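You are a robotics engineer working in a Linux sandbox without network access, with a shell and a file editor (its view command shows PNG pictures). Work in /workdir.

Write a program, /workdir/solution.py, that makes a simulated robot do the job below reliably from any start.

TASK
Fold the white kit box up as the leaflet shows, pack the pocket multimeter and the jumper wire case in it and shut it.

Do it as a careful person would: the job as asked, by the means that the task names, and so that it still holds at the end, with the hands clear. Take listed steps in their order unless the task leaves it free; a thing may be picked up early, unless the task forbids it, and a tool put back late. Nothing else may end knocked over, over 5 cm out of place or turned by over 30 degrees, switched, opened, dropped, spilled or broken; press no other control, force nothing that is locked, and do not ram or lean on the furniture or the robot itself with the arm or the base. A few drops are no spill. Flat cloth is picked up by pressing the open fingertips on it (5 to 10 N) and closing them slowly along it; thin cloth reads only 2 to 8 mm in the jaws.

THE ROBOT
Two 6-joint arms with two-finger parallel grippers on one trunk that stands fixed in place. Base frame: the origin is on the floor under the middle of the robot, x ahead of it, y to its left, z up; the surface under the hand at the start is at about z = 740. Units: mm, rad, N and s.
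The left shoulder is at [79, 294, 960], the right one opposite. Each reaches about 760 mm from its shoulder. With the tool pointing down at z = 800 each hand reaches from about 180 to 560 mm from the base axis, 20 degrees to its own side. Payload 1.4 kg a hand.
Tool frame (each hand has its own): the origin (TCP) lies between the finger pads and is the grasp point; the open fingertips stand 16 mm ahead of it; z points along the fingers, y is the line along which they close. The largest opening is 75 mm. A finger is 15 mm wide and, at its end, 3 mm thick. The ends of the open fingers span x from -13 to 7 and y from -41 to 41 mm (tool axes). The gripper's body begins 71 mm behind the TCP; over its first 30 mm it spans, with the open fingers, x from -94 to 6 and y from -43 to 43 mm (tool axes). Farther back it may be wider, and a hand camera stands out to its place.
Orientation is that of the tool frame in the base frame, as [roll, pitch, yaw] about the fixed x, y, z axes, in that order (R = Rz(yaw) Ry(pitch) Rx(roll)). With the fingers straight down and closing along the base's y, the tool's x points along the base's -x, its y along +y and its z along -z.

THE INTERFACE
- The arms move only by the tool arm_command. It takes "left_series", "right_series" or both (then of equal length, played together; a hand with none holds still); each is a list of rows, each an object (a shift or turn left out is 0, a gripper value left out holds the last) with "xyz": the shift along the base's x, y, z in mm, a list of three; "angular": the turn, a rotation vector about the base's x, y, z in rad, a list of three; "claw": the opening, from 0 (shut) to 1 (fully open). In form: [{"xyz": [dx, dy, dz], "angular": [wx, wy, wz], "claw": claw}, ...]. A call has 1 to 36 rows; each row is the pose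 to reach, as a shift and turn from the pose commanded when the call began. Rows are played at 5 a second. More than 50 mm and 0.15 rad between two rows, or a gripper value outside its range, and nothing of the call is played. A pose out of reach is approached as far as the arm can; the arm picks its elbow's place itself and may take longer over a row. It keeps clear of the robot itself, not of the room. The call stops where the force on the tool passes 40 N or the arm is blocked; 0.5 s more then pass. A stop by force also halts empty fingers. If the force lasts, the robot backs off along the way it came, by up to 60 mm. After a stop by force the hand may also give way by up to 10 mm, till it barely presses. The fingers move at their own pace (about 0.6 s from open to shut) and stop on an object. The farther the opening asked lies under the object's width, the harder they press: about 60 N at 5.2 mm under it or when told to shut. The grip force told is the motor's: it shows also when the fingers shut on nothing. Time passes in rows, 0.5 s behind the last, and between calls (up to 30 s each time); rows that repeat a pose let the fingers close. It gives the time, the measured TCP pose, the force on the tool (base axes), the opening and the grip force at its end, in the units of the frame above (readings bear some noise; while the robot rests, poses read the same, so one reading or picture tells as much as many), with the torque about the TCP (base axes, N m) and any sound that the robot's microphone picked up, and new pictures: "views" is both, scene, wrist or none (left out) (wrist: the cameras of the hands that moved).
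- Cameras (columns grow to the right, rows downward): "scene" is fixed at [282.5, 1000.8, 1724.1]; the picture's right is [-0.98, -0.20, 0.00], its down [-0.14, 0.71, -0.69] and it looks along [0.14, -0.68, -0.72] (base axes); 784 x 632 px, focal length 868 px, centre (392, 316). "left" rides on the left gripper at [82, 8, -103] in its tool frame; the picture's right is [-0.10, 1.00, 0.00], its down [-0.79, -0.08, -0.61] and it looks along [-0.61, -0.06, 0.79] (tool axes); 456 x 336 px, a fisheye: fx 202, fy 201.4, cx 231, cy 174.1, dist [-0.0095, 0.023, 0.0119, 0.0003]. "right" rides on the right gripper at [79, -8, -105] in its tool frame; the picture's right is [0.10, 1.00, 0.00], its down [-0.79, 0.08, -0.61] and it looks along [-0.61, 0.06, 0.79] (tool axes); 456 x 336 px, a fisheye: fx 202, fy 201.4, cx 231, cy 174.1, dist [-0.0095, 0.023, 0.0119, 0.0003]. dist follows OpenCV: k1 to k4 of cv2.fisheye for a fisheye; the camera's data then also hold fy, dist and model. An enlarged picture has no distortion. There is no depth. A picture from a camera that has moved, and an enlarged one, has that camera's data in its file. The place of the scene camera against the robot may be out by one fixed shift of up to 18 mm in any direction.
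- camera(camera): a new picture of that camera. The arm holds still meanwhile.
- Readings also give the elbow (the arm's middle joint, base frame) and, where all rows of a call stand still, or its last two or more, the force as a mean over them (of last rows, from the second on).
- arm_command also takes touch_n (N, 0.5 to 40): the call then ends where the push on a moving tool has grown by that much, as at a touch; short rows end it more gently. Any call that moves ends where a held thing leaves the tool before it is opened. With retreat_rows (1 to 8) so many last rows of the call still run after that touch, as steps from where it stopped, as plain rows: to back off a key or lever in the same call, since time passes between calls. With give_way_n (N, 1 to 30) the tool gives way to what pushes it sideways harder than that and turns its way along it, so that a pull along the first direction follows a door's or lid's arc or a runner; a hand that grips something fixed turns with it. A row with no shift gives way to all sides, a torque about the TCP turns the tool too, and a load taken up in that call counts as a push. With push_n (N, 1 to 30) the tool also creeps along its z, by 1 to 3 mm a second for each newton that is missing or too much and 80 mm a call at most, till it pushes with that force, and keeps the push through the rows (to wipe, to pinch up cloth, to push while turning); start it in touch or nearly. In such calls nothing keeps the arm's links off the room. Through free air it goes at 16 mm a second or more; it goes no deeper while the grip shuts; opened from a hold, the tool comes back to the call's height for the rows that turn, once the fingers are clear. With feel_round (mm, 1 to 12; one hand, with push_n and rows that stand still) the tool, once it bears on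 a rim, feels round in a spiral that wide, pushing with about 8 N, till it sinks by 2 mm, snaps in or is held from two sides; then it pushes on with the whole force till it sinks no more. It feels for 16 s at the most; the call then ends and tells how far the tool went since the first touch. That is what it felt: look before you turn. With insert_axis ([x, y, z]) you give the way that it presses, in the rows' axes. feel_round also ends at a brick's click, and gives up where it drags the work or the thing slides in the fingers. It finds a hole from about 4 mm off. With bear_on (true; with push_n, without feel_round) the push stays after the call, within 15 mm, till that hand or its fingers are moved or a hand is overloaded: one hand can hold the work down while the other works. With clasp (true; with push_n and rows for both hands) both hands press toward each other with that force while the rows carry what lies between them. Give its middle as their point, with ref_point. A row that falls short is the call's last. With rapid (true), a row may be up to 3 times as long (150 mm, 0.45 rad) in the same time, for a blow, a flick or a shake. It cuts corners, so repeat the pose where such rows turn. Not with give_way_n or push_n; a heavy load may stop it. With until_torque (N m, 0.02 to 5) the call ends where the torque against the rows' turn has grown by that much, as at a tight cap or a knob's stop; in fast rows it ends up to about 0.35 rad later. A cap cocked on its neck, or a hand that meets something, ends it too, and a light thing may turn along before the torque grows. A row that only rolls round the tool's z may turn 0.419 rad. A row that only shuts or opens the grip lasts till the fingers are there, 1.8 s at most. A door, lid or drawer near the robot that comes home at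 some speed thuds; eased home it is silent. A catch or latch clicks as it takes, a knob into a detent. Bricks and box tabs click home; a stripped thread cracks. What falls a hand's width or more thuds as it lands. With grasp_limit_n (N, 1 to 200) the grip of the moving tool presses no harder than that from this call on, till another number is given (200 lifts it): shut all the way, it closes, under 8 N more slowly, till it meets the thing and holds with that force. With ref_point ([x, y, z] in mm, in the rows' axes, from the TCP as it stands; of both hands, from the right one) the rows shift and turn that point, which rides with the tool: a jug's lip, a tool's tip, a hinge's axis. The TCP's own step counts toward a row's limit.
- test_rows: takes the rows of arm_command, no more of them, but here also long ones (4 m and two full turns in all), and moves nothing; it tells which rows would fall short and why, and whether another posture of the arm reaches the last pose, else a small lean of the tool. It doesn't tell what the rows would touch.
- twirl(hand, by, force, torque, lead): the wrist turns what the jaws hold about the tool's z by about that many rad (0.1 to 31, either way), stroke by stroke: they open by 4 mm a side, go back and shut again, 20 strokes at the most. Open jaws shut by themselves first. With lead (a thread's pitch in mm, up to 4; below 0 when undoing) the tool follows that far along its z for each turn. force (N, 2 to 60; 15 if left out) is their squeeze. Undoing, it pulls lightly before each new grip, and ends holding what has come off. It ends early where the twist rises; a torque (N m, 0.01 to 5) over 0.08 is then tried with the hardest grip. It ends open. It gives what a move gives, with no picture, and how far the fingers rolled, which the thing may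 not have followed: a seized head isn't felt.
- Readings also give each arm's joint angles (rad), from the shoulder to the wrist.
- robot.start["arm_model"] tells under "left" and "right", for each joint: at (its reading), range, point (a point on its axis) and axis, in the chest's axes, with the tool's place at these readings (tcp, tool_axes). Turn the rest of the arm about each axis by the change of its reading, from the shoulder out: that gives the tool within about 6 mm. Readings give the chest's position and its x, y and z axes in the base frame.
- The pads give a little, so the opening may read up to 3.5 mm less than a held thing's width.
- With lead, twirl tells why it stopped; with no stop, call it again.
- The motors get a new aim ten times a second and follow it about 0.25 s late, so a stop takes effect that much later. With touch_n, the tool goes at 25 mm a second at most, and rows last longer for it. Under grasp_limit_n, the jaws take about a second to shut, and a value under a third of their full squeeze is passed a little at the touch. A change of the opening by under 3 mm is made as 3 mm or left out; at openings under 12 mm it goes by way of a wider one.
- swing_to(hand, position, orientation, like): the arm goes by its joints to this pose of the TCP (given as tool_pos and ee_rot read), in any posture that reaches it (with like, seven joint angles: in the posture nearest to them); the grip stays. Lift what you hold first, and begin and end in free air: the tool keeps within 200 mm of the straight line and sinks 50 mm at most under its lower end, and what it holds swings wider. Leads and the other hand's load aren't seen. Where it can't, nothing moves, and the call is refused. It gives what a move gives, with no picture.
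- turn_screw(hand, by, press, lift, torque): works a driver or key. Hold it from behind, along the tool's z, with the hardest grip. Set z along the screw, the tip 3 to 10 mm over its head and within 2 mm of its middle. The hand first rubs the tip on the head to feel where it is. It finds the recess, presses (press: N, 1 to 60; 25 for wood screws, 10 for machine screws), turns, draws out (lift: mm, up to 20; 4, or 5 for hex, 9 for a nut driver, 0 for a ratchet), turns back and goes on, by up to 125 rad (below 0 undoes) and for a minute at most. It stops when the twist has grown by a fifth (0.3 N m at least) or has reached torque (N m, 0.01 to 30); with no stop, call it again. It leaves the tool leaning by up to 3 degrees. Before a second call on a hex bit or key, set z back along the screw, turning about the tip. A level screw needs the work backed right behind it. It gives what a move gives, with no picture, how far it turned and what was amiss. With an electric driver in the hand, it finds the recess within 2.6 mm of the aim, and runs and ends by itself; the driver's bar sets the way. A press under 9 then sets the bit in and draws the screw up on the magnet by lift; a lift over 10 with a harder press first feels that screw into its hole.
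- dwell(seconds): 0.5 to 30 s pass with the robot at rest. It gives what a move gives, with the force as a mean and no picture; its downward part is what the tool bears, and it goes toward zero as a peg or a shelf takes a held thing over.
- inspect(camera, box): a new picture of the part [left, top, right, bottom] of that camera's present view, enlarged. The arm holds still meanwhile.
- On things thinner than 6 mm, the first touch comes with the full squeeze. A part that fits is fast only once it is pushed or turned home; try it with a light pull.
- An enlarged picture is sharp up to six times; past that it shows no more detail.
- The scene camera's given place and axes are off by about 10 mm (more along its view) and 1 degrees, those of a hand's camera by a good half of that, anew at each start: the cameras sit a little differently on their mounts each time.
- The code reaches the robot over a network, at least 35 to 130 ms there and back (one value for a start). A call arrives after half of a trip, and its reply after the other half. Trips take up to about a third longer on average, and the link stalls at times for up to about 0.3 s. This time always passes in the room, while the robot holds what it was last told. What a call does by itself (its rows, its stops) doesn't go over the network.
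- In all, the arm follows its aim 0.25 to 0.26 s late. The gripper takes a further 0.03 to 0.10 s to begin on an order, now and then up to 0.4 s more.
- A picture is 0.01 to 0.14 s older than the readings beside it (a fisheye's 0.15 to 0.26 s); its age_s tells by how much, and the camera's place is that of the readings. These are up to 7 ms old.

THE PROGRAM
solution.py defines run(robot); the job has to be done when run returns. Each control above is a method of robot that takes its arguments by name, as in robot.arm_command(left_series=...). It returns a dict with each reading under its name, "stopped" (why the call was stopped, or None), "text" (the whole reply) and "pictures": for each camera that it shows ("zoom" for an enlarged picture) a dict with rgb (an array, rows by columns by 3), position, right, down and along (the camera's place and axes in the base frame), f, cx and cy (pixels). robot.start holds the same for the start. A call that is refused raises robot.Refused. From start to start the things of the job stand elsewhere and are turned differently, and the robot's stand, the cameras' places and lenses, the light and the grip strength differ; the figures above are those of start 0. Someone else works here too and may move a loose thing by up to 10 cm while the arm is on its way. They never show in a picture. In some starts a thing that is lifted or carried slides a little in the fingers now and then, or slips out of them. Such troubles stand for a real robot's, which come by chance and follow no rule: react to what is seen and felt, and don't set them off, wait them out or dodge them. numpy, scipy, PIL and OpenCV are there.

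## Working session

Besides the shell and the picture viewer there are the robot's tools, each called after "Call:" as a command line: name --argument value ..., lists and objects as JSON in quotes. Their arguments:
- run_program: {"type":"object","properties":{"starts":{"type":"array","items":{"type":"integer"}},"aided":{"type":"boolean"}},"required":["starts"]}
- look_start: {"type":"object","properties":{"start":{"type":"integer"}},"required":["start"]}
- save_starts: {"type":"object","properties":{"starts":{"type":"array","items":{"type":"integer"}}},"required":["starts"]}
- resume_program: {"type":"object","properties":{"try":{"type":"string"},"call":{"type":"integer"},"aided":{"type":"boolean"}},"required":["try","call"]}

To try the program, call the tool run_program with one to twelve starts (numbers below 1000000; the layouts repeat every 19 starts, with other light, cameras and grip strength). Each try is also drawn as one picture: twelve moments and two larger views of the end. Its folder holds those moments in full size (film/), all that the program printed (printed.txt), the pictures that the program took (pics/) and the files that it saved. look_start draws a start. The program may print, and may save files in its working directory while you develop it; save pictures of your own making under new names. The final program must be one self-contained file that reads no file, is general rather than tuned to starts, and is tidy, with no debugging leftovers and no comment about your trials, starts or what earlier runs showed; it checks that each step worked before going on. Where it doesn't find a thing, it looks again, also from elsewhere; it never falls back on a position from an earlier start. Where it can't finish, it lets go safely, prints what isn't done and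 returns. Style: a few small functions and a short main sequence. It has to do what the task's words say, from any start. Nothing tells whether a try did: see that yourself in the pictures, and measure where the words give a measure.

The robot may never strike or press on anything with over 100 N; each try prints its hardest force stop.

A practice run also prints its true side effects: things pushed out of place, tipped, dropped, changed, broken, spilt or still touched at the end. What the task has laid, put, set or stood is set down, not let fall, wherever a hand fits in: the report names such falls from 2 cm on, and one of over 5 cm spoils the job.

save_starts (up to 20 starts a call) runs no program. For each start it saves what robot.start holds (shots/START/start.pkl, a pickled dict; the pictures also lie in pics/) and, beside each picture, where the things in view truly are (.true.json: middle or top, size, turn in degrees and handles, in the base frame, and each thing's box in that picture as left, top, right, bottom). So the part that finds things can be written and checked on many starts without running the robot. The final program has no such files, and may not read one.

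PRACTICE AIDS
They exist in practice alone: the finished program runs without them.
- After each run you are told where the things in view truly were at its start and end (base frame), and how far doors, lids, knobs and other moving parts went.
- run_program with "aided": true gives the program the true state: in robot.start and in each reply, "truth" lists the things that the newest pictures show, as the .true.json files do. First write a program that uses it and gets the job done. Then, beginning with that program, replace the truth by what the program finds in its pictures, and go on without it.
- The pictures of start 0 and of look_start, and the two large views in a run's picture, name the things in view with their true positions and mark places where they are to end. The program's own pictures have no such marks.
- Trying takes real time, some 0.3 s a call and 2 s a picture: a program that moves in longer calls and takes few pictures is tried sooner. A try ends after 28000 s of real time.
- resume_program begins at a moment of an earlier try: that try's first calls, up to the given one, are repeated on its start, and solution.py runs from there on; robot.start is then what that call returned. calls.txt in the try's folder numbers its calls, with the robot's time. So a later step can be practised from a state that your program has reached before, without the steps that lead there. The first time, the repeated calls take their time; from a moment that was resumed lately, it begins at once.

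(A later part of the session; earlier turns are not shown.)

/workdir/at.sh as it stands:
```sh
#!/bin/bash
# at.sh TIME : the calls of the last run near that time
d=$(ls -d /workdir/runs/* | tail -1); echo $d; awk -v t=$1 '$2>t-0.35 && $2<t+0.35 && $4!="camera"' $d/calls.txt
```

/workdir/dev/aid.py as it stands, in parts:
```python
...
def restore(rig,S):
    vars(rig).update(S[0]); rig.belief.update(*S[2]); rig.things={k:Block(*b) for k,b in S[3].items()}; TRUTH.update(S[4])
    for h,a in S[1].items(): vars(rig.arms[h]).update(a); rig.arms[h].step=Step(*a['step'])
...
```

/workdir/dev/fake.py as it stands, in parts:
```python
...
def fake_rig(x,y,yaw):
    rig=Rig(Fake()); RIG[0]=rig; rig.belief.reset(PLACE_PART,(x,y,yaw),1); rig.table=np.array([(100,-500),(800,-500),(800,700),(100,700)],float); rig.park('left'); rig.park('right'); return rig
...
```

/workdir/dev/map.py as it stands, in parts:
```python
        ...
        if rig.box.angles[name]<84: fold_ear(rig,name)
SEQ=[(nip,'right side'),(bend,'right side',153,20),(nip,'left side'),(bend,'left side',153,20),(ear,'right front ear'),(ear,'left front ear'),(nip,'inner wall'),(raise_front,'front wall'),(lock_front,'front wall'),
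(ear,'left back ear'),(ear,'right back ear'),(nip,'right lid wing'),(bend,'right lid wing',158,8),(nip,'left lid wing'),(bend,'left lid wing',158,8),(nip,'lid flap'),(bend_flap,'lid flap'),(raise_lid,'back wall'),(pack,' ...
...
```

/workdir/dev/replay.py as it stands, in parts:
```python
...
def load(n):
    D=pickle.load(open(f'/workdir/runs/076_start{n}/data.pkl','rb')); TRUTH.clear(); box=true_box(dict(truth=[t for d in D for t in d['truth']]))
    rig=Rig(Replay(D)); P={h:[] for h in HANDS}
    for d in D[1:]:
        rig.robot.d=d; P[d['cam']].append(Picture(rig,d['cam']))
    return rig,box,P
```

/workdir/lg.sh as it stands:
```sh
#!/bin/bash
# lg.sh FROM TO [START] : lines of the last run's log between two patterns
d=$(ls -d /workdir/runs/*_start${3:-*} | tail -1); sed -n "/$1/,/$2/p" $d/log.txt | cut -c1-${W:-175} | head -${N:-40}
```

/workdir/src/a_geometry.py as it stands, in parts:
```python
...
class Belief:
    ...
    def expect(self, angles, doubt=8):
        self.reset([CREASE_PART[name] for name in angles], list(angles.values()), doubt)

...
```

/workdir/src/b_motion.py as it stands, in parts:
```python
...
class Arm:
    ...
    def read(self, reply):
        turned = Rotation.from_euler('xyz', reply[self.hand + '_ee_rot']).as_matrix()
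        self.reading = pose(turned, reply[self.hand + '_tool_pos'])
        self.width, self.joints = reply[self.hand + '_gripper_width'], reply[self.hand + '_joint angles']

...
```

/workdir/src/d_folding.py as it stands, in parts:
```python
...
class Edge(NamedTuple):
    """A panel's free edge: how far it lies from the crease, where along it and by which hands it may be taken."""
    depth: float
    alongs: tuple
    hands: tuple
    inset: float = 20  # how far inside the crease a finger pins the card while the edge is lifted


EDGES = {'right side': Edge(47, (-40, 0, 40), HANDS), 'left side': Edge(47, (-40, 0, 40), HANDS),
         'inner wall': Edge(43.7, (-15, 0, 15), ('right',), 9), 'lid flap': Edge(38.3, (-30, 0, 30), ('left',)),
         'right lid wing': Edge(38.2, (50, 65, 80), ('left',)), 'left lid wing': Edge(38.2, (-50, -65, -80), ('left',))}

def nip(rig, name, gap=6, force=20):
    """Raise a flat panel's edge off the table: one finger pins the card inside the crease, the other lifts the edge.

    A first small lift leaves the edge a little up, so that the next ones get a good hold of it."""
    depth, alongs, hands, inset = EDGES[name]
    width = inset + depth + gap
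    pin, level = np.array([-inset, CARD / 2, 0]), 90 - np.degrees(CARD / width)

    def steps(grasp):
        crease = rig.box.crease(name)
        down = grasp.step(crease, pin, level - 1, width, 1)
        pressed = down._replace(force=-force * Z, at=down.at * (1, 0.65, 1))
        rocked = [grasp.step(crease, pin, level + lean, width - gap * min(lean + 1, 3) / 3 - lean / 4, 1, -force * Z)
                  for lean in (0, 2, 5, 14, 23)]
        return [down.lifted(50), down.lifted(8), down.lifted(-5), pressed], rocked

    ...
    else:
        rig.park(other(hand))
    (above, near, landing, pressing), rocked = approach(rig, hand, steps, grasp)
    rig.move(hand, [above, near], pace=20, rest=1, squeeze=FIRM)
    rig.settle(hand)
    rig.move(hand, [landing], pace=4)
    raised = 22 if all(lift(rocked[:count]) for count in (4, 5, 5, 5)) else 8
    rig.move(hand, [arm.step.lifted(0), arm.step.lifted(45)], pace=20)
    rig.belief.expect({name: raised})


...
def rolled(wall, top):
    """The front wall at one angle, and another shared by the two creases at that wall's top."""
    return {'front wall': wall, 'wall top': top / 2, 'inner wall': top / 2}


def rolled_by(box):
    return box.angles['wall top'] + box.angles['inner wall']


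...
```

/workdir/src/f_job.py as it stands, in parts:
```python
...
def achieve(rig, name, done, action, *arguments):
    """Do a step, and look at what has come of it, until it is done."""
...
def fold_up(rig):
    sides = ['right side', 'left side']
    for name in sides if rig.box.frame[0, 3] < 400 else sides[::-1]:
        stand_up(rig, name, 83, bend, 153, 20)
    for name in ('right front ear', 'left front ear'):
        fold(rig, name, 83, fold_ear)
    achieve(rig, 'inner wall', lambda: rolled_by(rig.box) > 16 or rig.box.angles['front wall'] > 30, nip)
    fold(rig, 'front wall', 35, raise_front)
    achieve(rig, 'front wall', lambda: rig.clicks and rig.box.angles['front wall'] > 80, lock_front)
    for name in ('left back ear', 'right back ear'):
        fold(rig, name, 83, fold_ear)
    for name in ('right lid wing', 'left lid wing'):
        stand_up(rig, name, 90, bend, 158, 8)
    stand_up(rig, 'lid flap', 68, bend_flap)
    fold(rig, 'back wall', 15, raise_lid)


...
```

Call:
resume_program --try "078_start15" --call 126 --aided true

```text
start 15: the program ran to its end; ended at 705 s after 199 calls; force stops 0; side effects: kit box is still touched; picture: runs/083_start15/film.png
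truly, at the start (base frame, mm): white kit box middle [408.0, 105.0, 741.0], turned 5.0 degrees; pocket multimeter middle [339.0, -268.0, 751.0], turned -165.0 degrees; white kit box inside top [408.0, 107.0, 743.0], turned 5.0 degrees; jumper wire case middle [467.0, -211.0, 749.0], turned 131.0 degrees; white kit box inner wall middle [421.0, -53.0, 741.0], turned to 0.0 degrees (shut 90.0, open 0.0); white kit box wall top middle [419.0, -26.0, 741.0], turned to -0.0 degrees (shut 90.0, open 0.0); white kit box left front ear middle [297.0, -12.0, 741.0], turned to -0.0 degrees (shut 90.0, open 0.0); white kit box lid flap middle [383.0, 405.0, 741.0], turned to 0.0 degrees (shut 90.0, open 0.0); white kit box front wall middle [417.0, 0.0, 741.0], turned to -0.0 degrees (shut 90.0, open 0.0); white kit box left lid wing middle [281.0, 304.0, 741.0], turned to 0.0 degrees (shut 90.0, open 0.0); white kit box lid middle [391.0, 310.0, 741.0], turned to 0.0 degrees (shut 90.0, open 0.0); white kit box right front ear middle [537.0, 8.0, 741.0], turned to -0.0 degrees (shut 90.0, open 0.0); white kit box left back ear middle [280.0, 200.0, 741.0], turned to 0.0 degrees (shut 90.0, open 0.0); white kit box left side middle [288.0, 95.0, 741.0], turned to 0.0 degrees (shut 90.0, open 0.0); white kit box right lid wing middle [501.0, 322.0, 741.0], turned to 0.0 degrees (shut 90.0, open 0.0); white kit box back wall middle [399.0, 210.0, 741.0], turned to -0.0 degrees (shut 90.0, open 0.0)
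truly, at the end (base frame, mm): white kit box middle [387.0, 61.0, 741.0], turned 0.0 degrees; pocket multimeter middle [339.0, -268.0, 751.0], turned -165.0 degrees; white kit box inside top [387.0, 63.0, 743.0], turned 0.0 degrees; jumper wire case middle [467.0, -211.0, 749.0], turned 131.0 degrees; white kit box back wall middle [388.0, 166.0, 741.0], turned to 0.1 degrees (shut 90.0, open 0.0); white kit box left back ear middle [287.0, 166.0, 765.0], turned to -4.7 degrees (shut 90.0, open 0.0); white kit box left side middle [289.0, 61.0, 765.0], turned to 85.4 degrees (shut 90.0, open 0.0); white kit box right side middle [483.0, 61.0, 765.0], turned to 91.8 degrees (shut 90.0, open 0.0); white kit box right back ear middle [502.0, 158.0, 765.0], turned to -43.2 degrees (shut 90.0, open 0.0); white kit box lid middle [388.0, 266.0, 742.0], turned to -0.1 degrees (shut 90.0, open 0.0); white kit box left front ear middle [317.0, -19.0, 767.0], turned to 86.5 degrees (shut 90.0, open 0.0); white kit box right front ear middle [453.0, -19.0, 764.0], turned to 87.2 degrees (shut 90.0, open 0.0); white kit box front wall middle [387.0, -44.0, 742.0], turned to -0.0 degrees (shut 90.0, open 0.0); white kit box left lid wing middle [278.0, 270.0, 742.0], turned to -0.0 degrees (shut 90.0, open 0.0); white kit box right lid wing middle [498.0, 269.0, 742.0], turned to 0.0 degrees (shut 90.0, open 0.0); white kit box wall top middle [387.0, -71.0, 742.0], turned to -0.1 degrees (shut 90.0, open 0.0)
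truly, parts that move: white kit box inner wall turns from 90 (shut) to 0 (open) degrees: 0 at the start, -0.5 to 32.9 on the way, 14.2 at the end; white kit box wall top turns from 90 (shut) to 0 (open) degrees: -0 at the start, -1.2 to 10.2 on the way, -0.1 at the end; white kit box left front ear turns from 90 (shut) to 0 (open) degrees: -0 at the start, -4.5 to 148.6 on the way, 86.5 at the end; white kit box lid flap turns from 90 (shut) to 0 (open) degrees: 0 at the start, 0 to 0 on the way, 0 at the end; white kit box front wall turns from 90 (shut) to 0 (open) degrees: -0 at the start, -2.2 to 0.4 on the way, -0 at the end; white kit box left lid wing turns from 90 (shut) to 0 (open) degrees: 0 at the start, 0 to 0 on the way, -0 at the end; white kit box lid turns from 90 (shut) to 0 (open) degrees: 0 at the start, -0.1 to 0 on the way, -0.1 at the end; white kit box right front ear turns from 90 (shut) to 0 (open) degrees: -0 at the start, -77.8 to 148.7 on the way, 87.2 at the end
[304.9] #20 bend right side 165/177s5 165/177s0 > rs=95 rfe=-44 rbe=-43 384,59,-1.0 | d4,1,0.7 
[360.5] #22 fold_ear right front ear 134/143s2 130/142s1 > rfe=89 385,58,-0.6 | d2,3,0.3 
[403.6] #24 fold_ear left front ear 157/163s2 158/162s1 > lfe=88 385,57,-0.8 | d3,4,0.4 
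[465.8] #26 nip inner wall 154/171s3 152/171s1 > iw=3 385,56,-0.6 | d3,4,0.3 rfe=87 iw=0
[516.4] #28 nip inner wall 153/166s1 151/166s1 > 384,57,-0.6 | d4,4,0.3 rfe=87 lfe=87
[579.9] #30 nip inner wall 145/160s2 153/168s1 > 384,56,-0.5 | d4,4,0.2 rfe=87 lfe=87
[642.5] #32 nip inner wall 143/159s2 142/159s1 > iw=10 383,56,-0.5 | d4,4,0.3 rfe=87 lfe=87
[705.1] #34 nip inner wall 151/166s2 151/167s1 > 383,57,-0.6 | d4,4,0.3 rfe=87 lfe=86
FAILED the inner wall is not in its place
```

```bash
cd /workdir && N=64 W=200 ./lg.sh 'plan' 'xxxx' 15 | grep -v 'plan look'
```

```text
 plan bend the right side left -40 15 -1 15.1 strain
 plan hold the box z[0.01,0.71,-0.71]x[-1.0,0.02,-0.0] 30.6 stand
 look 19 74/84s1 386,61,-0.9 rs=21 ls=86 lfe=-4 lbe=-5 | d3,-1,0.2 
 [279.9]  pinched l [99.3 40.9 28.3][97.2 40.8 28.5] e[-0.9 0.9 -5. ][-0.2 0.9 0.3] w2.1 F[ 2 0 -1] t 
 [284.3] in l [75.4 41. 24.5][62.3 41.1 16.3] e[-1.9 1. -7.3][0.3 0.6 0. ] w15.4 F[ 3 0 -1] t | d3,-1,0.4 rs=125
 [298.1] peak l [56.4 44.5 3.9][33.5 44.5 3.8] e[ -8.8 4.2 -15. ][1.3 1.5 0.1] w22.9 F[ 4 -1 20] t | d3,-1,0.6 rs=161 rfe=-78 rbe=-78
[304.9] #20 bend right side 165/177s5 165/177s0 > rs=95 rfe=-44 rbe=-43 384,59,-1.0 | d4,1,0.7 
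 plan fold the right front ear right -27.0 90.0 1 0 150 41.5 joints
 plan hold the box z[-0.01,-0.71,-0.71]x[-1.0,0.02,-0.0] 24.9 strain
 look 21 118/141s2 388,60,-0.6 rs=96 ls=86 rfe=-44 lfe=-4 rbe=-42 lbe=-5 | d0,1,0.3 
 [350.3] peak r [ 69. -35.4 29.4][ 67.1 -36.6 29.2] e[-2.9 3. 3.6][-0.6 -0.5 1.4] w2.2 F[1 3 1] t | d-0,1,0.3 rs=94 rfe=149
[360.5] #22 fold_ear right front ear 134/143s2 130/142s1 > rfe=89 385,58,-0.6 | d2,3,0.3 
 plan fold the left front ear right 27.0 -75.0 1 20 150 18.8 joints
 look 23 109/123s1 384,58,-1.1 rs=94 ls=86 rfe=89 lfe=-4 rbe=-42 lbe=-5 | d4,3,0.8 
 [390.3] peak r [-83.6 -48.7 33.1][-81.9 -49.7 33.2] e[-0.1 0.6 1.8][-0.1 0.1 -1. ] w1.9 F[0 0 0] t | d4,3,0.8 lfe=149
[403.6] #24 fold_ear left front ear 157/163s2 158/162s1 > lfe=88 385,57,-0.8 | d3,4,0.4 
 plan raise the inner wall right 0 0 1 27.2 right front ear
 look 25 140/152s1 384,58,-0.9 rs=94 ls=88 rfe=89 lfe=88 rbe=-43 lbe=-5 | d4,3,0.6 
 [423.6]  rocked r [ -7.3 -128.2 -5.5][ -7.3 -175.4 3.4] e[-0.6 -1.6 -8.9][ 0.6 0.6 -0.2] w48.0 F[ 1 0 20] t[0 0 0 0 0 0] 
 [433.9]  rocked r [ -6.4 -128.2 -5. ][ -6.7 -172.2 10.7] e[ 0.2 -2.1 -8.3][ 0.5 0.5 -0.5] w46.7 F[ 1 -1 19] t[0 0 0 0 0 0] 
 [445.0]  rocked r [ -6.5 -130.6 -4.8][ -6.7 -172.4 10.4] e[ 0.1 -3.2 -8.4][ 0.1 0.7 -0.4] w44.5 F[-1 -1 21] t[0 0 0 0 0 0] 
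 [456.1]  rocked r [ -6.5 -132.7 -4.6][ -6.7 -172.2 10.1] e[ 0.2 -4.1 -8.5][-0.3 0.8 -0.5] w42.1 F[ 0 -1 18] t[0 0 0 0 0 0] 
[465.8] #26 nip inner wall 154/171s3 152/171s1 > iw=3 385,56,-0.6 | d3,4,0.3 rfe=87 iw=0
 plan raise the inner wall right 0 0 1 28.0 right front ear
 look 27 141/153s1 383,58,-0.8 rs=94 ls=88 rfe=90 lfe=89 rbe=-43 lbe=-5 iw=4 | d5,3,0.5 rfe=87 lfe=87
 [485.7]  rocked r [ -7. -129. -5.4][ -7.3 -175.6 3.3] e[-0.5 -2. -8.9][ 0.6 0.5 -0.4] w47.4 F[ 1 -2 18] t[0 0 0 0 0 0] 
 [495.8]  rocked r [ -6.2 -129.5 -5.1][ -6.8 -172. 10.5] e[ 0.2 -2.5 -8.5][-0. 0.4 -1. ] w45.3 F[ 0 -2 19] t[0 0 0 0 0 0] 
 [506.8]  rocked r [ -5.3 -133. -5.2][ -5.3 -133. -5.2] e[ 1.1 14.4 -16. ][ 3.3 -0.7 -0.8] w0.0 F[-1 3 16] t[0 0 0 0 0 0] 
[516.4] #28 nip inner wall 153/166s1 151/166s1 > 384,57,-0.6 | d4,4,0.3 rfe=87 lfe=87
 plan raise the inner wall right 0 0 1 29.1 right front ear
 look 29 137/150s1 383,58,-0.8 rs=94 ls=88 rfe=91 lfe=90 rbe=-44 lbe=-5 iw=5 | d5,3,0.5 rfe=87 lfe=87
 [537.1]  rocked r [ -5.4 -125.5 -5.7][ -5.8 -174.8 3.4] e[ 1. 0.1 -9. ][ 0.6 0.2 -0.5] w50.2 F[ 0 -2 20] t[0 0 0 0 0 0] 
 [547.4]  rocked r [ -4.8 -127.7 -5.3][ -5.2 -171.6 10.5] e[ 1.7 -1.4 -8.5][ 0.3 0.4 -0.7] w46.7 F[-1 -2 20] t[0 0 0 0 0 0] 
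 [559.3]  rocked r [ -5. -129.9 -5.3][ -5.5 -172. 9.6] e[ 1.4 -2.8 -9. ][ 0.6 0.4 -0.8] w44.6 F[ 0 -1 20] t[0 0 0 0 0 0] 
 [570.3]  rocked r [ -5.3 -132.2 -5. ][ -5.6 -171.8 9.7] e[ 1.2 -3.6 -8.8][-0.2 0.4 -0.6] w42.2 F[ 2 0 19] t[0 0 0 0 0 0] 
[579.9] #30 nip inner wall 145/160s2 153/168s1 > 384,56,-0.5 | d4,4,0.2 rfe=87 lfe=87
 plan raise the inner wall right 0 0 1 29.1 right side
 look 31 141/153s1 383,58,-0.8 rs=94 ls=88 rfe=91 lfe=91 rbe=-44 lbe=-5 iw=7 | d5,3,0.4 rfe=87 lfe=87
 [600.5]  rocked r [ -6.6 -127.2 -5.8][ -6.8 -174.9 3.5] e[-0.1 -0.6 -9. ][ 0.1 0.4 -0.3] w48.6 F[ 0 0 17] t[0 0 0 0 0 0] 
 [610.8]  rocked r [ -6.1 -127.7 -5.2][ -6.5 -171.2 10.4] e[ 0.3 -1.2 -8.5][ 0.3 0.1 -0.5] w46.2 F[ 2 -1 17] t[0 0 0 0 0 0] 
 [621.9]  rocked r [ -6.1 -131.3 -4.8][ -6.4 -171.5 10.3] e[ 0.4 -3. -8.4][-0.5 0.2 -0.5] w43.0 F[ 0 -2 18] t[0 0 0 0 0 0] 
 [632.9]  rocked r [ -6.3 -131.8 -4.8][ -6.6 -171.7 10. ] e[ 0.1 -3.4 -8.6][-0.2 0.1 -0.4] w42.6 F[ 0 -2 17] t[0 0 0 0 0 0] 
[642.5] #32 nip inner wall 143/159s2 142/159s1 > iw=10 383,56,-0.5 | d4,4,0.3 rfe=87 lfe=87
 plan raise the inner wall right 0 0 1 29.2 right front ear
 look 33 143/153s1 382,58,-0.8 rs=94 ls=88 rfe=91 lfe=91 rbe=-44 lbe=-5 iw=11 | d5,3,0.6 rfe=87 lfe=87
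 [662.9]  rocked r [ -6.9 -128.8 -5.7][ -7.2 -174.6 3.1] e[-0.5 -1.4 -9.1][ 0.3 0.3 -0.4] w46.6 F[-1 -1 18] t[0 0 0 0 0 0] 
 [673.2]  rocked r [ -6.1 -130.6 -5. ][ -6.6 -171.4 9.9] e[ 0.3 -2.7 -8.7][ 0. 0.2 -0.7] w43.4 F[ 1 -1 18] t[0 0 0 0 0 0] 
 [684.4]  rocked r [ -6.3 -130.5 -4.9][ -6.6 -170.8 10.2] e[ 0.1 -2.2 -8.5][-0.4 0.1 -0.6] w43.0 F[ 1 -2 19] t[0 0 0 0 0 0] 
 [695.5]  rocked r [ -6.1 -131.3 -5. ][ -6.6 -171.3 9.6] e[ 0.3 -3. -8.8][ 0.1 0.1 -0.7] w42.6 F[ 0 -1 19] t[0 0 0 0 0 0] 
[705.1] #34 nip inner wall 151/166s2 151/167s1 > 383,57,-0.6 | d4,4,0.3 rfe=87 lfe=86
```

```bash
cd /workdir && python - <<'E'
p='src/d_folding.py'; s=open(p).read()
s=s.replace('''    inset: float = 20  # how far inside the crease a finger pins the card while the edge is lifted
''','''    rock: float = 23  # by how many degrees the hand rocks to lift it
''')
s=s.replace("('right',), 9)","('right',), 34)")
s=s.replace('''    depth, alongs, hands, inset = EDGES[name]
''','''    depth, alongs, hands, rock = EDGES[name]
''')
s=s.replace("def nip(rig, name, gap=6, force=20)","def nip(rig, name, inset=20, gap=6, force=20)")
s=s.replace("for lean in (0, 2, 5, 14, 23)]","for lean in (0, 2, 5, 0.6 * rock, rock)]")
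open(p,'w').write(s)
E
cat > dev/t.py <<'E'
exec(open('/workdir/dev/fake.py').read())
QUIET.clear()
for rock in (23,30,34,38):
  for inset in (20,14):
    rig=fake_rig(386,62,-1); P,S,_=pickle.load(open(f'runs/083_start15/shot025.pkl','rb')); restore(rig,S)
    EDGES['inner wall']=EDGES['inner wall']._replace(rock=rock); print(rock,inset,end=' ')
    try: nip(rig,'inner wall',inset)
    except Failed as e: print(e)
E
python dev/t.py
```

```text
23 20  plan raise the inner wall right 15 -12 1 26.3 left front ear
 [0.0]  rocked r [ -84.1 -436.8 155.7][-109.7 -473.5 160.7] e[ -87.7 -308.6 148.2][ -3.5 -27.8 -29.9] w45 F[-1 1 0] t[ 9 9 -9 -9 9 9] 
 [0.0]  rocked r [ -82.8 -418.3 149.8][-109.1 -454.1 156.8] e[ -87.1 -293.4 139.2][ 1.2 -33.1 -27.1] w45 F[-1 1 0] t[ 9 9 -9 -9 9 9] 
 [0.0]  rocked r [ -82.8 -418.3 149.8][-109.1 -454.1 156.8] e[ -87.1 -293.4 139.2][ 1.2 -33.1 -27.1] w45 F[-1 1 0] t[ 9 9 -9 -9 9 9] 
 [0.0]  rocked r [ -82.8 -418.3 149.8][-109.1 -454.1 156.8] e[ -87.1 -293.4 139.2][ 1.2 -33.1 -27.1] w45 F[-1 1 0] t[ 9 9 -9 -9 9 9] 
23 14  plan raise the inner wall right 15 0 1 19.4 right front ear
 [0.0]  rocked r [ -99.6 -408.7 143.1][-124.6 -445.6 149.5] e[ -95.5 -279.5 138.8][ -3.7 -22.2 -29.9] w45 F[-1 1 0] t[ 9 9 -9 -9 -3 9] 
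 [0.0]  rocked r [-100.9 -394.7 133.5][-127.2 -430.1 142.7] e[ -97.7 -268. 127.2][ -0.1 -27.1 -28.5] w45 F[-1 1 0] t[ 9 9 -9 -9 -3 9] 
 [0.0]  rocked r [-100.9 -394.7 133.5][-127.2 -430.1 142.7] e[ -97.7 -268. 127.2][ -0.1 -27.1 -28.5] w45 F[-1 1 0] t[ 9 9 -9 -9 -3 9] 
 [0.0]  rocked r [-100.9 -394.7 133.5][-127.2 -430.1 142.7] e[ -97.7 -268. 127.2][ -0.1 -27.1 -28.5] w45 F[-1 1 0] t[ 9 9 -9 -9 -3 9] 
30 20  plan raise the inner wall right 15 -12 1 21.7 right front ear
 [0.0]  rocked r [ -83.4 -428.2 153.5][-109.3 -464.6 159.5] e[ -87.3 -301.5 144.6][ -1.4 -30.2 -28.6] w45 F[-1 1 0] t[ 9 9 -9 -9 9 9] 
 [0.0]  rocked r [ -82.3 -405.6 142.4][-109.4 -440.6 150.7] e[ -87.4 -283.4 130. ][ 4.8 -37.2 -24.9] w45 F[-1 1 0] t[ 9 9 -9 -9 9 9] 
 [0.0]  rocked r [ -82.3 -405.6 142.4][-109.4 -440.6 150.7] e[ -87.4 -283.4 130. ][ 4.8 -37.2 -24.9] w45 F[-1 1 0] t[ 9 9 -9 -9 9 9] 
 [0.0]  rocked r [ -82.3 -405.6 142.4][-109.4 -440.6 150.7] e[ -87.4 -283.4 130. ][ 4.8 -37.2 -24.9] w45 F[-1 1 0] t[ 9 9 -9 -9 9 9] 
30 14  plan raise the inner wall right 15 -12 1 22.3 right front ear
 [0.0]  rocked r [ -82.5 -430. 153.7][-108.4 -466.4 159.3] e[ -86.4 -300.2 145.5][ -1.1 -30. -28.9] w45 F[-1 1 0] t[ 9 9 -9 -9 9 9] 
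 [0.0]  rocked r [ -81.4 -407.6 142.1][-108.5 -442.6 150.1] e[ -86.5 -282.1 131. ][ 5. -37. -25.2] w45 F[-1 1 0] t[ 9 9 -9 -9 9 9] 
 [0.0]  rocked r [ -81.4 -407.6 142.1][-108.5 -442.6 150.1] e[ -86.5 -282.1 131. ][ 5. -37. -25.2] w45 F[-1 1 0] t[ 9 9 -9 -9 9 9] 
 [0.0]  rocked r [ -81.4 -407.6 142.1][-108.5 -442.6 150.1] e[ -86.5 -282.1 131. ][ 5. -37. -25.2] w45 F[-1 1 0] t[ 9 9 -9 -9 9 9] 
34 20  plan raise the inner wall right 15 -12 1 18.1 right front ear
 [0.0]  rocked r [ -83.1 -423.4 151.9][-109.1 -459.5 158.4] e[ -87.2 -297.5 142.1][ -0.1 -31.6 -27.9] w45 F[-1 1 0] t[ 9 9 -9 -9 9 9] 
 [0.0]  rocked r [ -82.4 -399.4 137.2][-110. -433.7 146.1] e[ -87.9 -278.7 123.8][ 6.8 -39.5 -23.5] w45 F[-1 1 0] t[ 9 9 -9 -9 9 9] 
 [0.0]  rocked r [ -82.4 -399.4 137.2][-110. -433.7 146.1] e[ -87.9 -278.7 123.8][ 6.8 -39.5 -23.5] w45 F[-1 1 0] t[ 9 9 -9 -9 9 9] 
 [0.0]  rocked r [ -82.4 -399.4 137.2][-110. -433.7 146.1] e[ -87.9 -278.7 123.8][ 6.8 -39.5 -23.5] w45 F[-1 1 0] t[ 9 9 -9 -9 9 9] 
34 14  plan raise the inner wall right 15 -12 1 17.1 right front ear
 [0.0]  rocked r [ -82.2 -425.2 152. ][-108.2 -461.4 158.1] e[ -86.3 -296.2 143.1][ 0.2 -31.4 -28.2] w45 F[-1 1 0] t[ 9 9 -9 -9 9 9] 
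 [0.0]  rocked r [ -81.4 -401.4 136.7][-109.1 -435.8 145.3] e[ -87. -277.4 124.9][ 7. -39.3 -23.8] w45 F[-1 1 0] t[ 9 9 -9 -9 9 9] 
 [0.0]  rocked r [ -81.4 -401.4 136.7][-109.1 -435.8 145.3] e[ -87. -277.4 124.9][ 7. -39.3 -23.8] w45 F[-1 1 0] t[ 9 9 -9 -9 9 9] 
 [0.0]  rocked r [ -81.4 -401.4 136.7][-109.1 -435.8 145.3] e[ -87. -277.4 124.9][ 7. -39.3 -23.8] w45 F[-1 1 0] t[ 9 9 -9 -9 9 9] 
38 20  plan raise the inner wall right 15 -12 1 16.3 right front ear
 [0.0]  rocked r [ -82.8 -418.7 150. ][-109.1 -454.5 156.9] e[ -87.1 -293.7 139.5][ 1.1 -33. -27.2] w45 F[-1 1 0] t[ 9 9 -9 -9 9 9] 
 [0.0]  rocked r [ -82.7 -394.1 131.2][-110.9 -427.8 140.7] e[ -88.6 -275.1 117.1][ 8.7 -41.8 -22.1] w45 F[-1 1 0] t[ 9 9 -9 -9 9 9] 
 [0.0]  rocked r [ -82.7 -394.1 131.2][-110.9 -427.8 140.7] e[ -88.6 -275.1 117.1][ 8.7 -41.8 -22.1] w45 F[-1 1 0] t[ 9 9 -9 -9 9 9] 
 [0.0]  rocked r [ -82.7 -394.1 131.2][-110.9 -427.8 140.7] e[ -88.6 -275.1 117.1][ 8.7 -41.8 -22.1] w45 F[-1 1 0] t[ 9 9 -9 -9 9 9] 
38 14  plan raise the inner wall right 0 -24 1 18.1 left front ear
 [0.0]  rocked r [ -89.1 -426.8 155.6][-113.4 -464.4 160. ] e[-105.8 -299.8 144.4][ 7.1 -27. -26.8] w45 F[-1 1 0] t[ 9 9 -9 -9 9 9] 
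 [0.0]  rocked r [ -86.9 -400. 138.5][-112.5 -436.2 146.1] e[-104.9 -279. 124.7][ 15.1 -35.7 -21.8] w45 F[-1 1 0] t[ 9 9 -9 -9 9 9] 
 [0.0]  rocked r [ -86.9 -400. 138.5][-112.5 -436.2 146.1] e[-104.9 -279. 124.7][ 15.1 -35.7 -21.8] w45 F[-1 1 0] t[ 9 9 -9 -9 9 9] 
 [0.0]  rocked r [ -86.9 -400. 138.5][-112.5 -436.2 146.1] e[-104.9 -279. 124.7][ 15.1 -35.7 -21.8] w45 F[-1 1 0] t[ 9 9 -9 -9 9 9] 
```

```bash
cd /workdir && python - <<'E'
p='src/d_folding.py'; s=open(p).read()
s=s.replace("'inner wall': Edge(43.7, (-15, 0, 15), ('right',), 34)","'wall top': Edge(50.5, (-15, 0, 15), ('right',), 34)")
s=s.replace("def nip(rig, name, inset=20, gap=6, force=20)","def nip(rig, name, gap=6, force=20)")
s=s.replace('''    width = inset + depth + gap
    pin, level = np.array([-inset, CARD / 2, 0]), 90 - np.degrees(CARD / width)
''','''    width = min(depth + gap + 20, WIDEST - 2)
    pin, level = np.array([depth + gap - width, CARD / 2, 0]), 90 - np.degrees(CARD / width)
''')
s=s.replace("    rig.belief.expect({name: raised})","    rig.belief.expect(rolled(0, raised) if name == 'wall top' else {name: raised})")
open(p,'w').write(s)
p='src/f_job.py'; s=open(p).read()
s=s.replace("achieve(rig, 'inner wall', lambda: rolled_by(rig.box) > 16","achieve(rig, 'wall top', lambda: rolled_by(rig.box) > 16")
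open(p,'w').write(s)
E
sed -i "s/(nip,'inner wall')/(nip,'wall top')/" dev/map.py; ./at.sh 403.6
```

```text
/workdir/runs/083_start15
188 403.6 s dwell
```

Call:
resume_program --try "083_start15" --call 188 --aided true

```text
start 15: the program ran to its end; ended at 1344 s after 457 calls; force stops 0; side effects: none; picture: runs/084_start15/film.png
truly, at the start (base frame, mm): white kit box middle [408.0, 105.0, 741.0], turned 5.0 degrees; pocket multimeter middle [339.0, -268.0, 751.0], turned -165.0 degrees; white kit box inside top [408.0, 107.0, 743.0], turned 5.0 degrees; jumper wire case middle [467.0, -211.0, 749.0], turned 131.0 degrees; white kit box inner wall middle [421.0, -53.0, 741.0], turned to 0.0 degrees (shut 90.0, open 0.0); white kit box wall top middle [419.0, -26.0, 741.0], turned to -0.0 degrees (shut 90.0, open 0.0); white kit box left front ear middle [297.0, -12.0, 741.0], turned to -0.0 degrees (shut 90.0, open 0.0); white kit box lid flap middle [383.0, 405.0, 741.0], turned to 0.0 degrees (shut 90.0, open 0.0); white kit box front wall middle [417.0, 0.0, 741.0], turned to -0.0 degrees (shut 90.0, open 0.0); white kit box left lid wing middle [281.0, 304.0, 741.0], turned to 0.0 degrees (shut 90.0, open 0.0); white kit box lid middle [391.0, 310.0, 741.0], turned to 0.0 degrees (shut 90.0, open 0.0); white kit box right front ear middle [537.0, 8.0, 741.0], turned to -0.0 degrees (shut 90.0, open 0.0); white kit box left back ear middle [280.0, 200.0, 741.0], turned to 0.0 degrees (shut 90.0, open 0.0); white kit box left side middle [288.0, 95.0, 741.0], turned to 0.0 degrees (shut 90.0, open 0.0); white kit box right lid wing middle [501.0, 322.0, 741.0], turned to 0.0 degrees (shut 90.0, open 0.0); white kit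 box back wall middle [399.0, 210.0, 741.0], turned to -0.0 degrees (shut 90.0, open 0.0)
truly, at the end (base frame, mm): white kit box inside top [387.0, 54.0, 743.0], turned -2.0 degrees; white kit box back wall middle [390.0, 135.0, 765.0], turned to 87.4 degrees (shut 90.0, open 0.0)
truly, parts that move: white kit box inner wall turns from 90 (shut) to 0 (open) degrees: 0 at the start, -0.5 to 126.9 on the way, 99.7 at the end; white kit box wall top turns from 90 (shut) to 0 (open) degrees: -0 at the start, -0.1 to 81.9 on the way, 79.3 at the end; white kit box left front ear turns from 90 (shut) to 0 (open) degrees: -0 at the start, -4.5 to 148.6 on the way, 89.6 at the end; white kit box lid flap turns from 90 (shut) to 0 (open) degrees: 0 at the start, 0 to 126.6 on the way, 85.8 at the end; white kit box front wall turns from 90 (shut) to 0 (open) degrees: -0 at the start, -2.2 to 90.6 on the way, 89.5 at the end; white kit box left lid wing turns from 90 (shut) to 0 (open) degrees: 0 at the start, 0 to 159 on the way, 94.1 at the end; white kit box lid turns from 90 (shut) to 0 (open) degrees: 0 at the start, -0.7 to 94.9 on the way, 93.9 at the end; white kit box right front ear turns from 90 (shut) to 0 (open) degrees: -0 at the start, -77.8 to 148.7 on the way, 89.6 at the end
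[470.1] #26 nip wall top 143/155s3 146/155s1 > ls=85 fw=4 wt=3 384,57,-0.8 | d3,4,0.4 rfe=87 lfe=84 fw=-0
[537.7] #28 nip wall top 157/160s1 155/160s1 > wt=7 iw=6 383,58,-0.6 | d4,3,0.3 rfe=87 lfe=84 fw=-0 wt=5
[606.0] #30 nip wall top 156/159s1 154/158s1 > wt=11 iw=9 384,59,-0.6 | d4,2,0.4 rfe=87 lfe=84 fw=-0 wt=5 iw=19
[646.6] #32 raise_front front wall 213/222s2 215/222s1 > fw=43 wt=22 iw=6 381,59,-0.8 | d5,2,0.2 lfe=88 wt=5 iw=22
TEXT heard: click, click
[715.3] #36 lock_front front wall 137/139s2 137/139s1 > ls=90 fw=90 wt=78 iw=101 384,58,-0.7 | d3,2,0.3 
[763.1] #38 fold_ear left back ear 177/179s2 177/179s1 > lbe=88 382,57,-1.0 | d4,3,0.6 
[825.0] #40 fold_ear right back ear 168/174s1 170/174s1 > rbe=87 382,58,-1.0 | d4,3,0.7 
[882.2] #42 nip right lid wing 181/183s2 180/184s1 > rlw=22 382,58,-0.9 | d4,3,0.8 fw=90 rlw=0
[924.7] #44 bend right lid wing 179/181s2 179/181s0 > rlw=102 380,61,0.4 | d4,0,0.4 fw=90
[947.6] #46 nip left lid wing 179/183s1 179/183s0 > llw=5 379,61,0.3 | d5,0,0.5 lbe=88 fw=90 llw=0
[971.0] #48 nip left lid wing 180/184s1 180/183s1 > 380,61,0.5 | d5,-0,0.2 rbe=87 lbe=88 llw=1
[1025.1] #50 nip left lid wing 177/182s1 178/181s1 > llw=22 380,59,0.4 | d5,1,0.2 rbe=87 lbe=88 fw=90 llw=1
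[1073.0] #52 bend left lid wing 174/178s3 174/178s1 > llw=95 382,58,-2.1 | d6,-0,0.3 rbe=87 lbe=88 fw=90
[1129.3] #54 nip lid flap 188/198s1 188/198s0 > lfp=23 383,58,-2.4 | d5,-0,0.5 rbe=87 lbe=88 fw=90 lfp=0
[1173.4] #56 bend_flap lid flap 181/188s1 181/187s0 > lfp=75 383,58,-2.6 | d5,-0,0.7 rbe=87 lbe=88 fw=90
[1209.5] #58 raise_lid back wall 159/162s1 159/162s0 > bw=22 384,56,-2.6 | d4,1,0.5 rbe=88 lbe=88
[1247.3] #60 pack pocket multimeter 193/199s2 195/200s1 > 384,57,-2.3 | d3,-0,0.2 rbe=88 lbe=88 l=2
[1274.7] #62 pack jumper wire case 200/205s1 201/205s1 > 385,56,-2.5 | d3,0,0.5 rbe=88 lbe=88 bw=20 l=2
[1336.8] #65 shut_lid lid 160/160s1 159/160s0 > bw=89 l=93 384,54,-2.4 | d4,-1,0.6 rbe=90 lbe=89 wt=79 lfp=86
```

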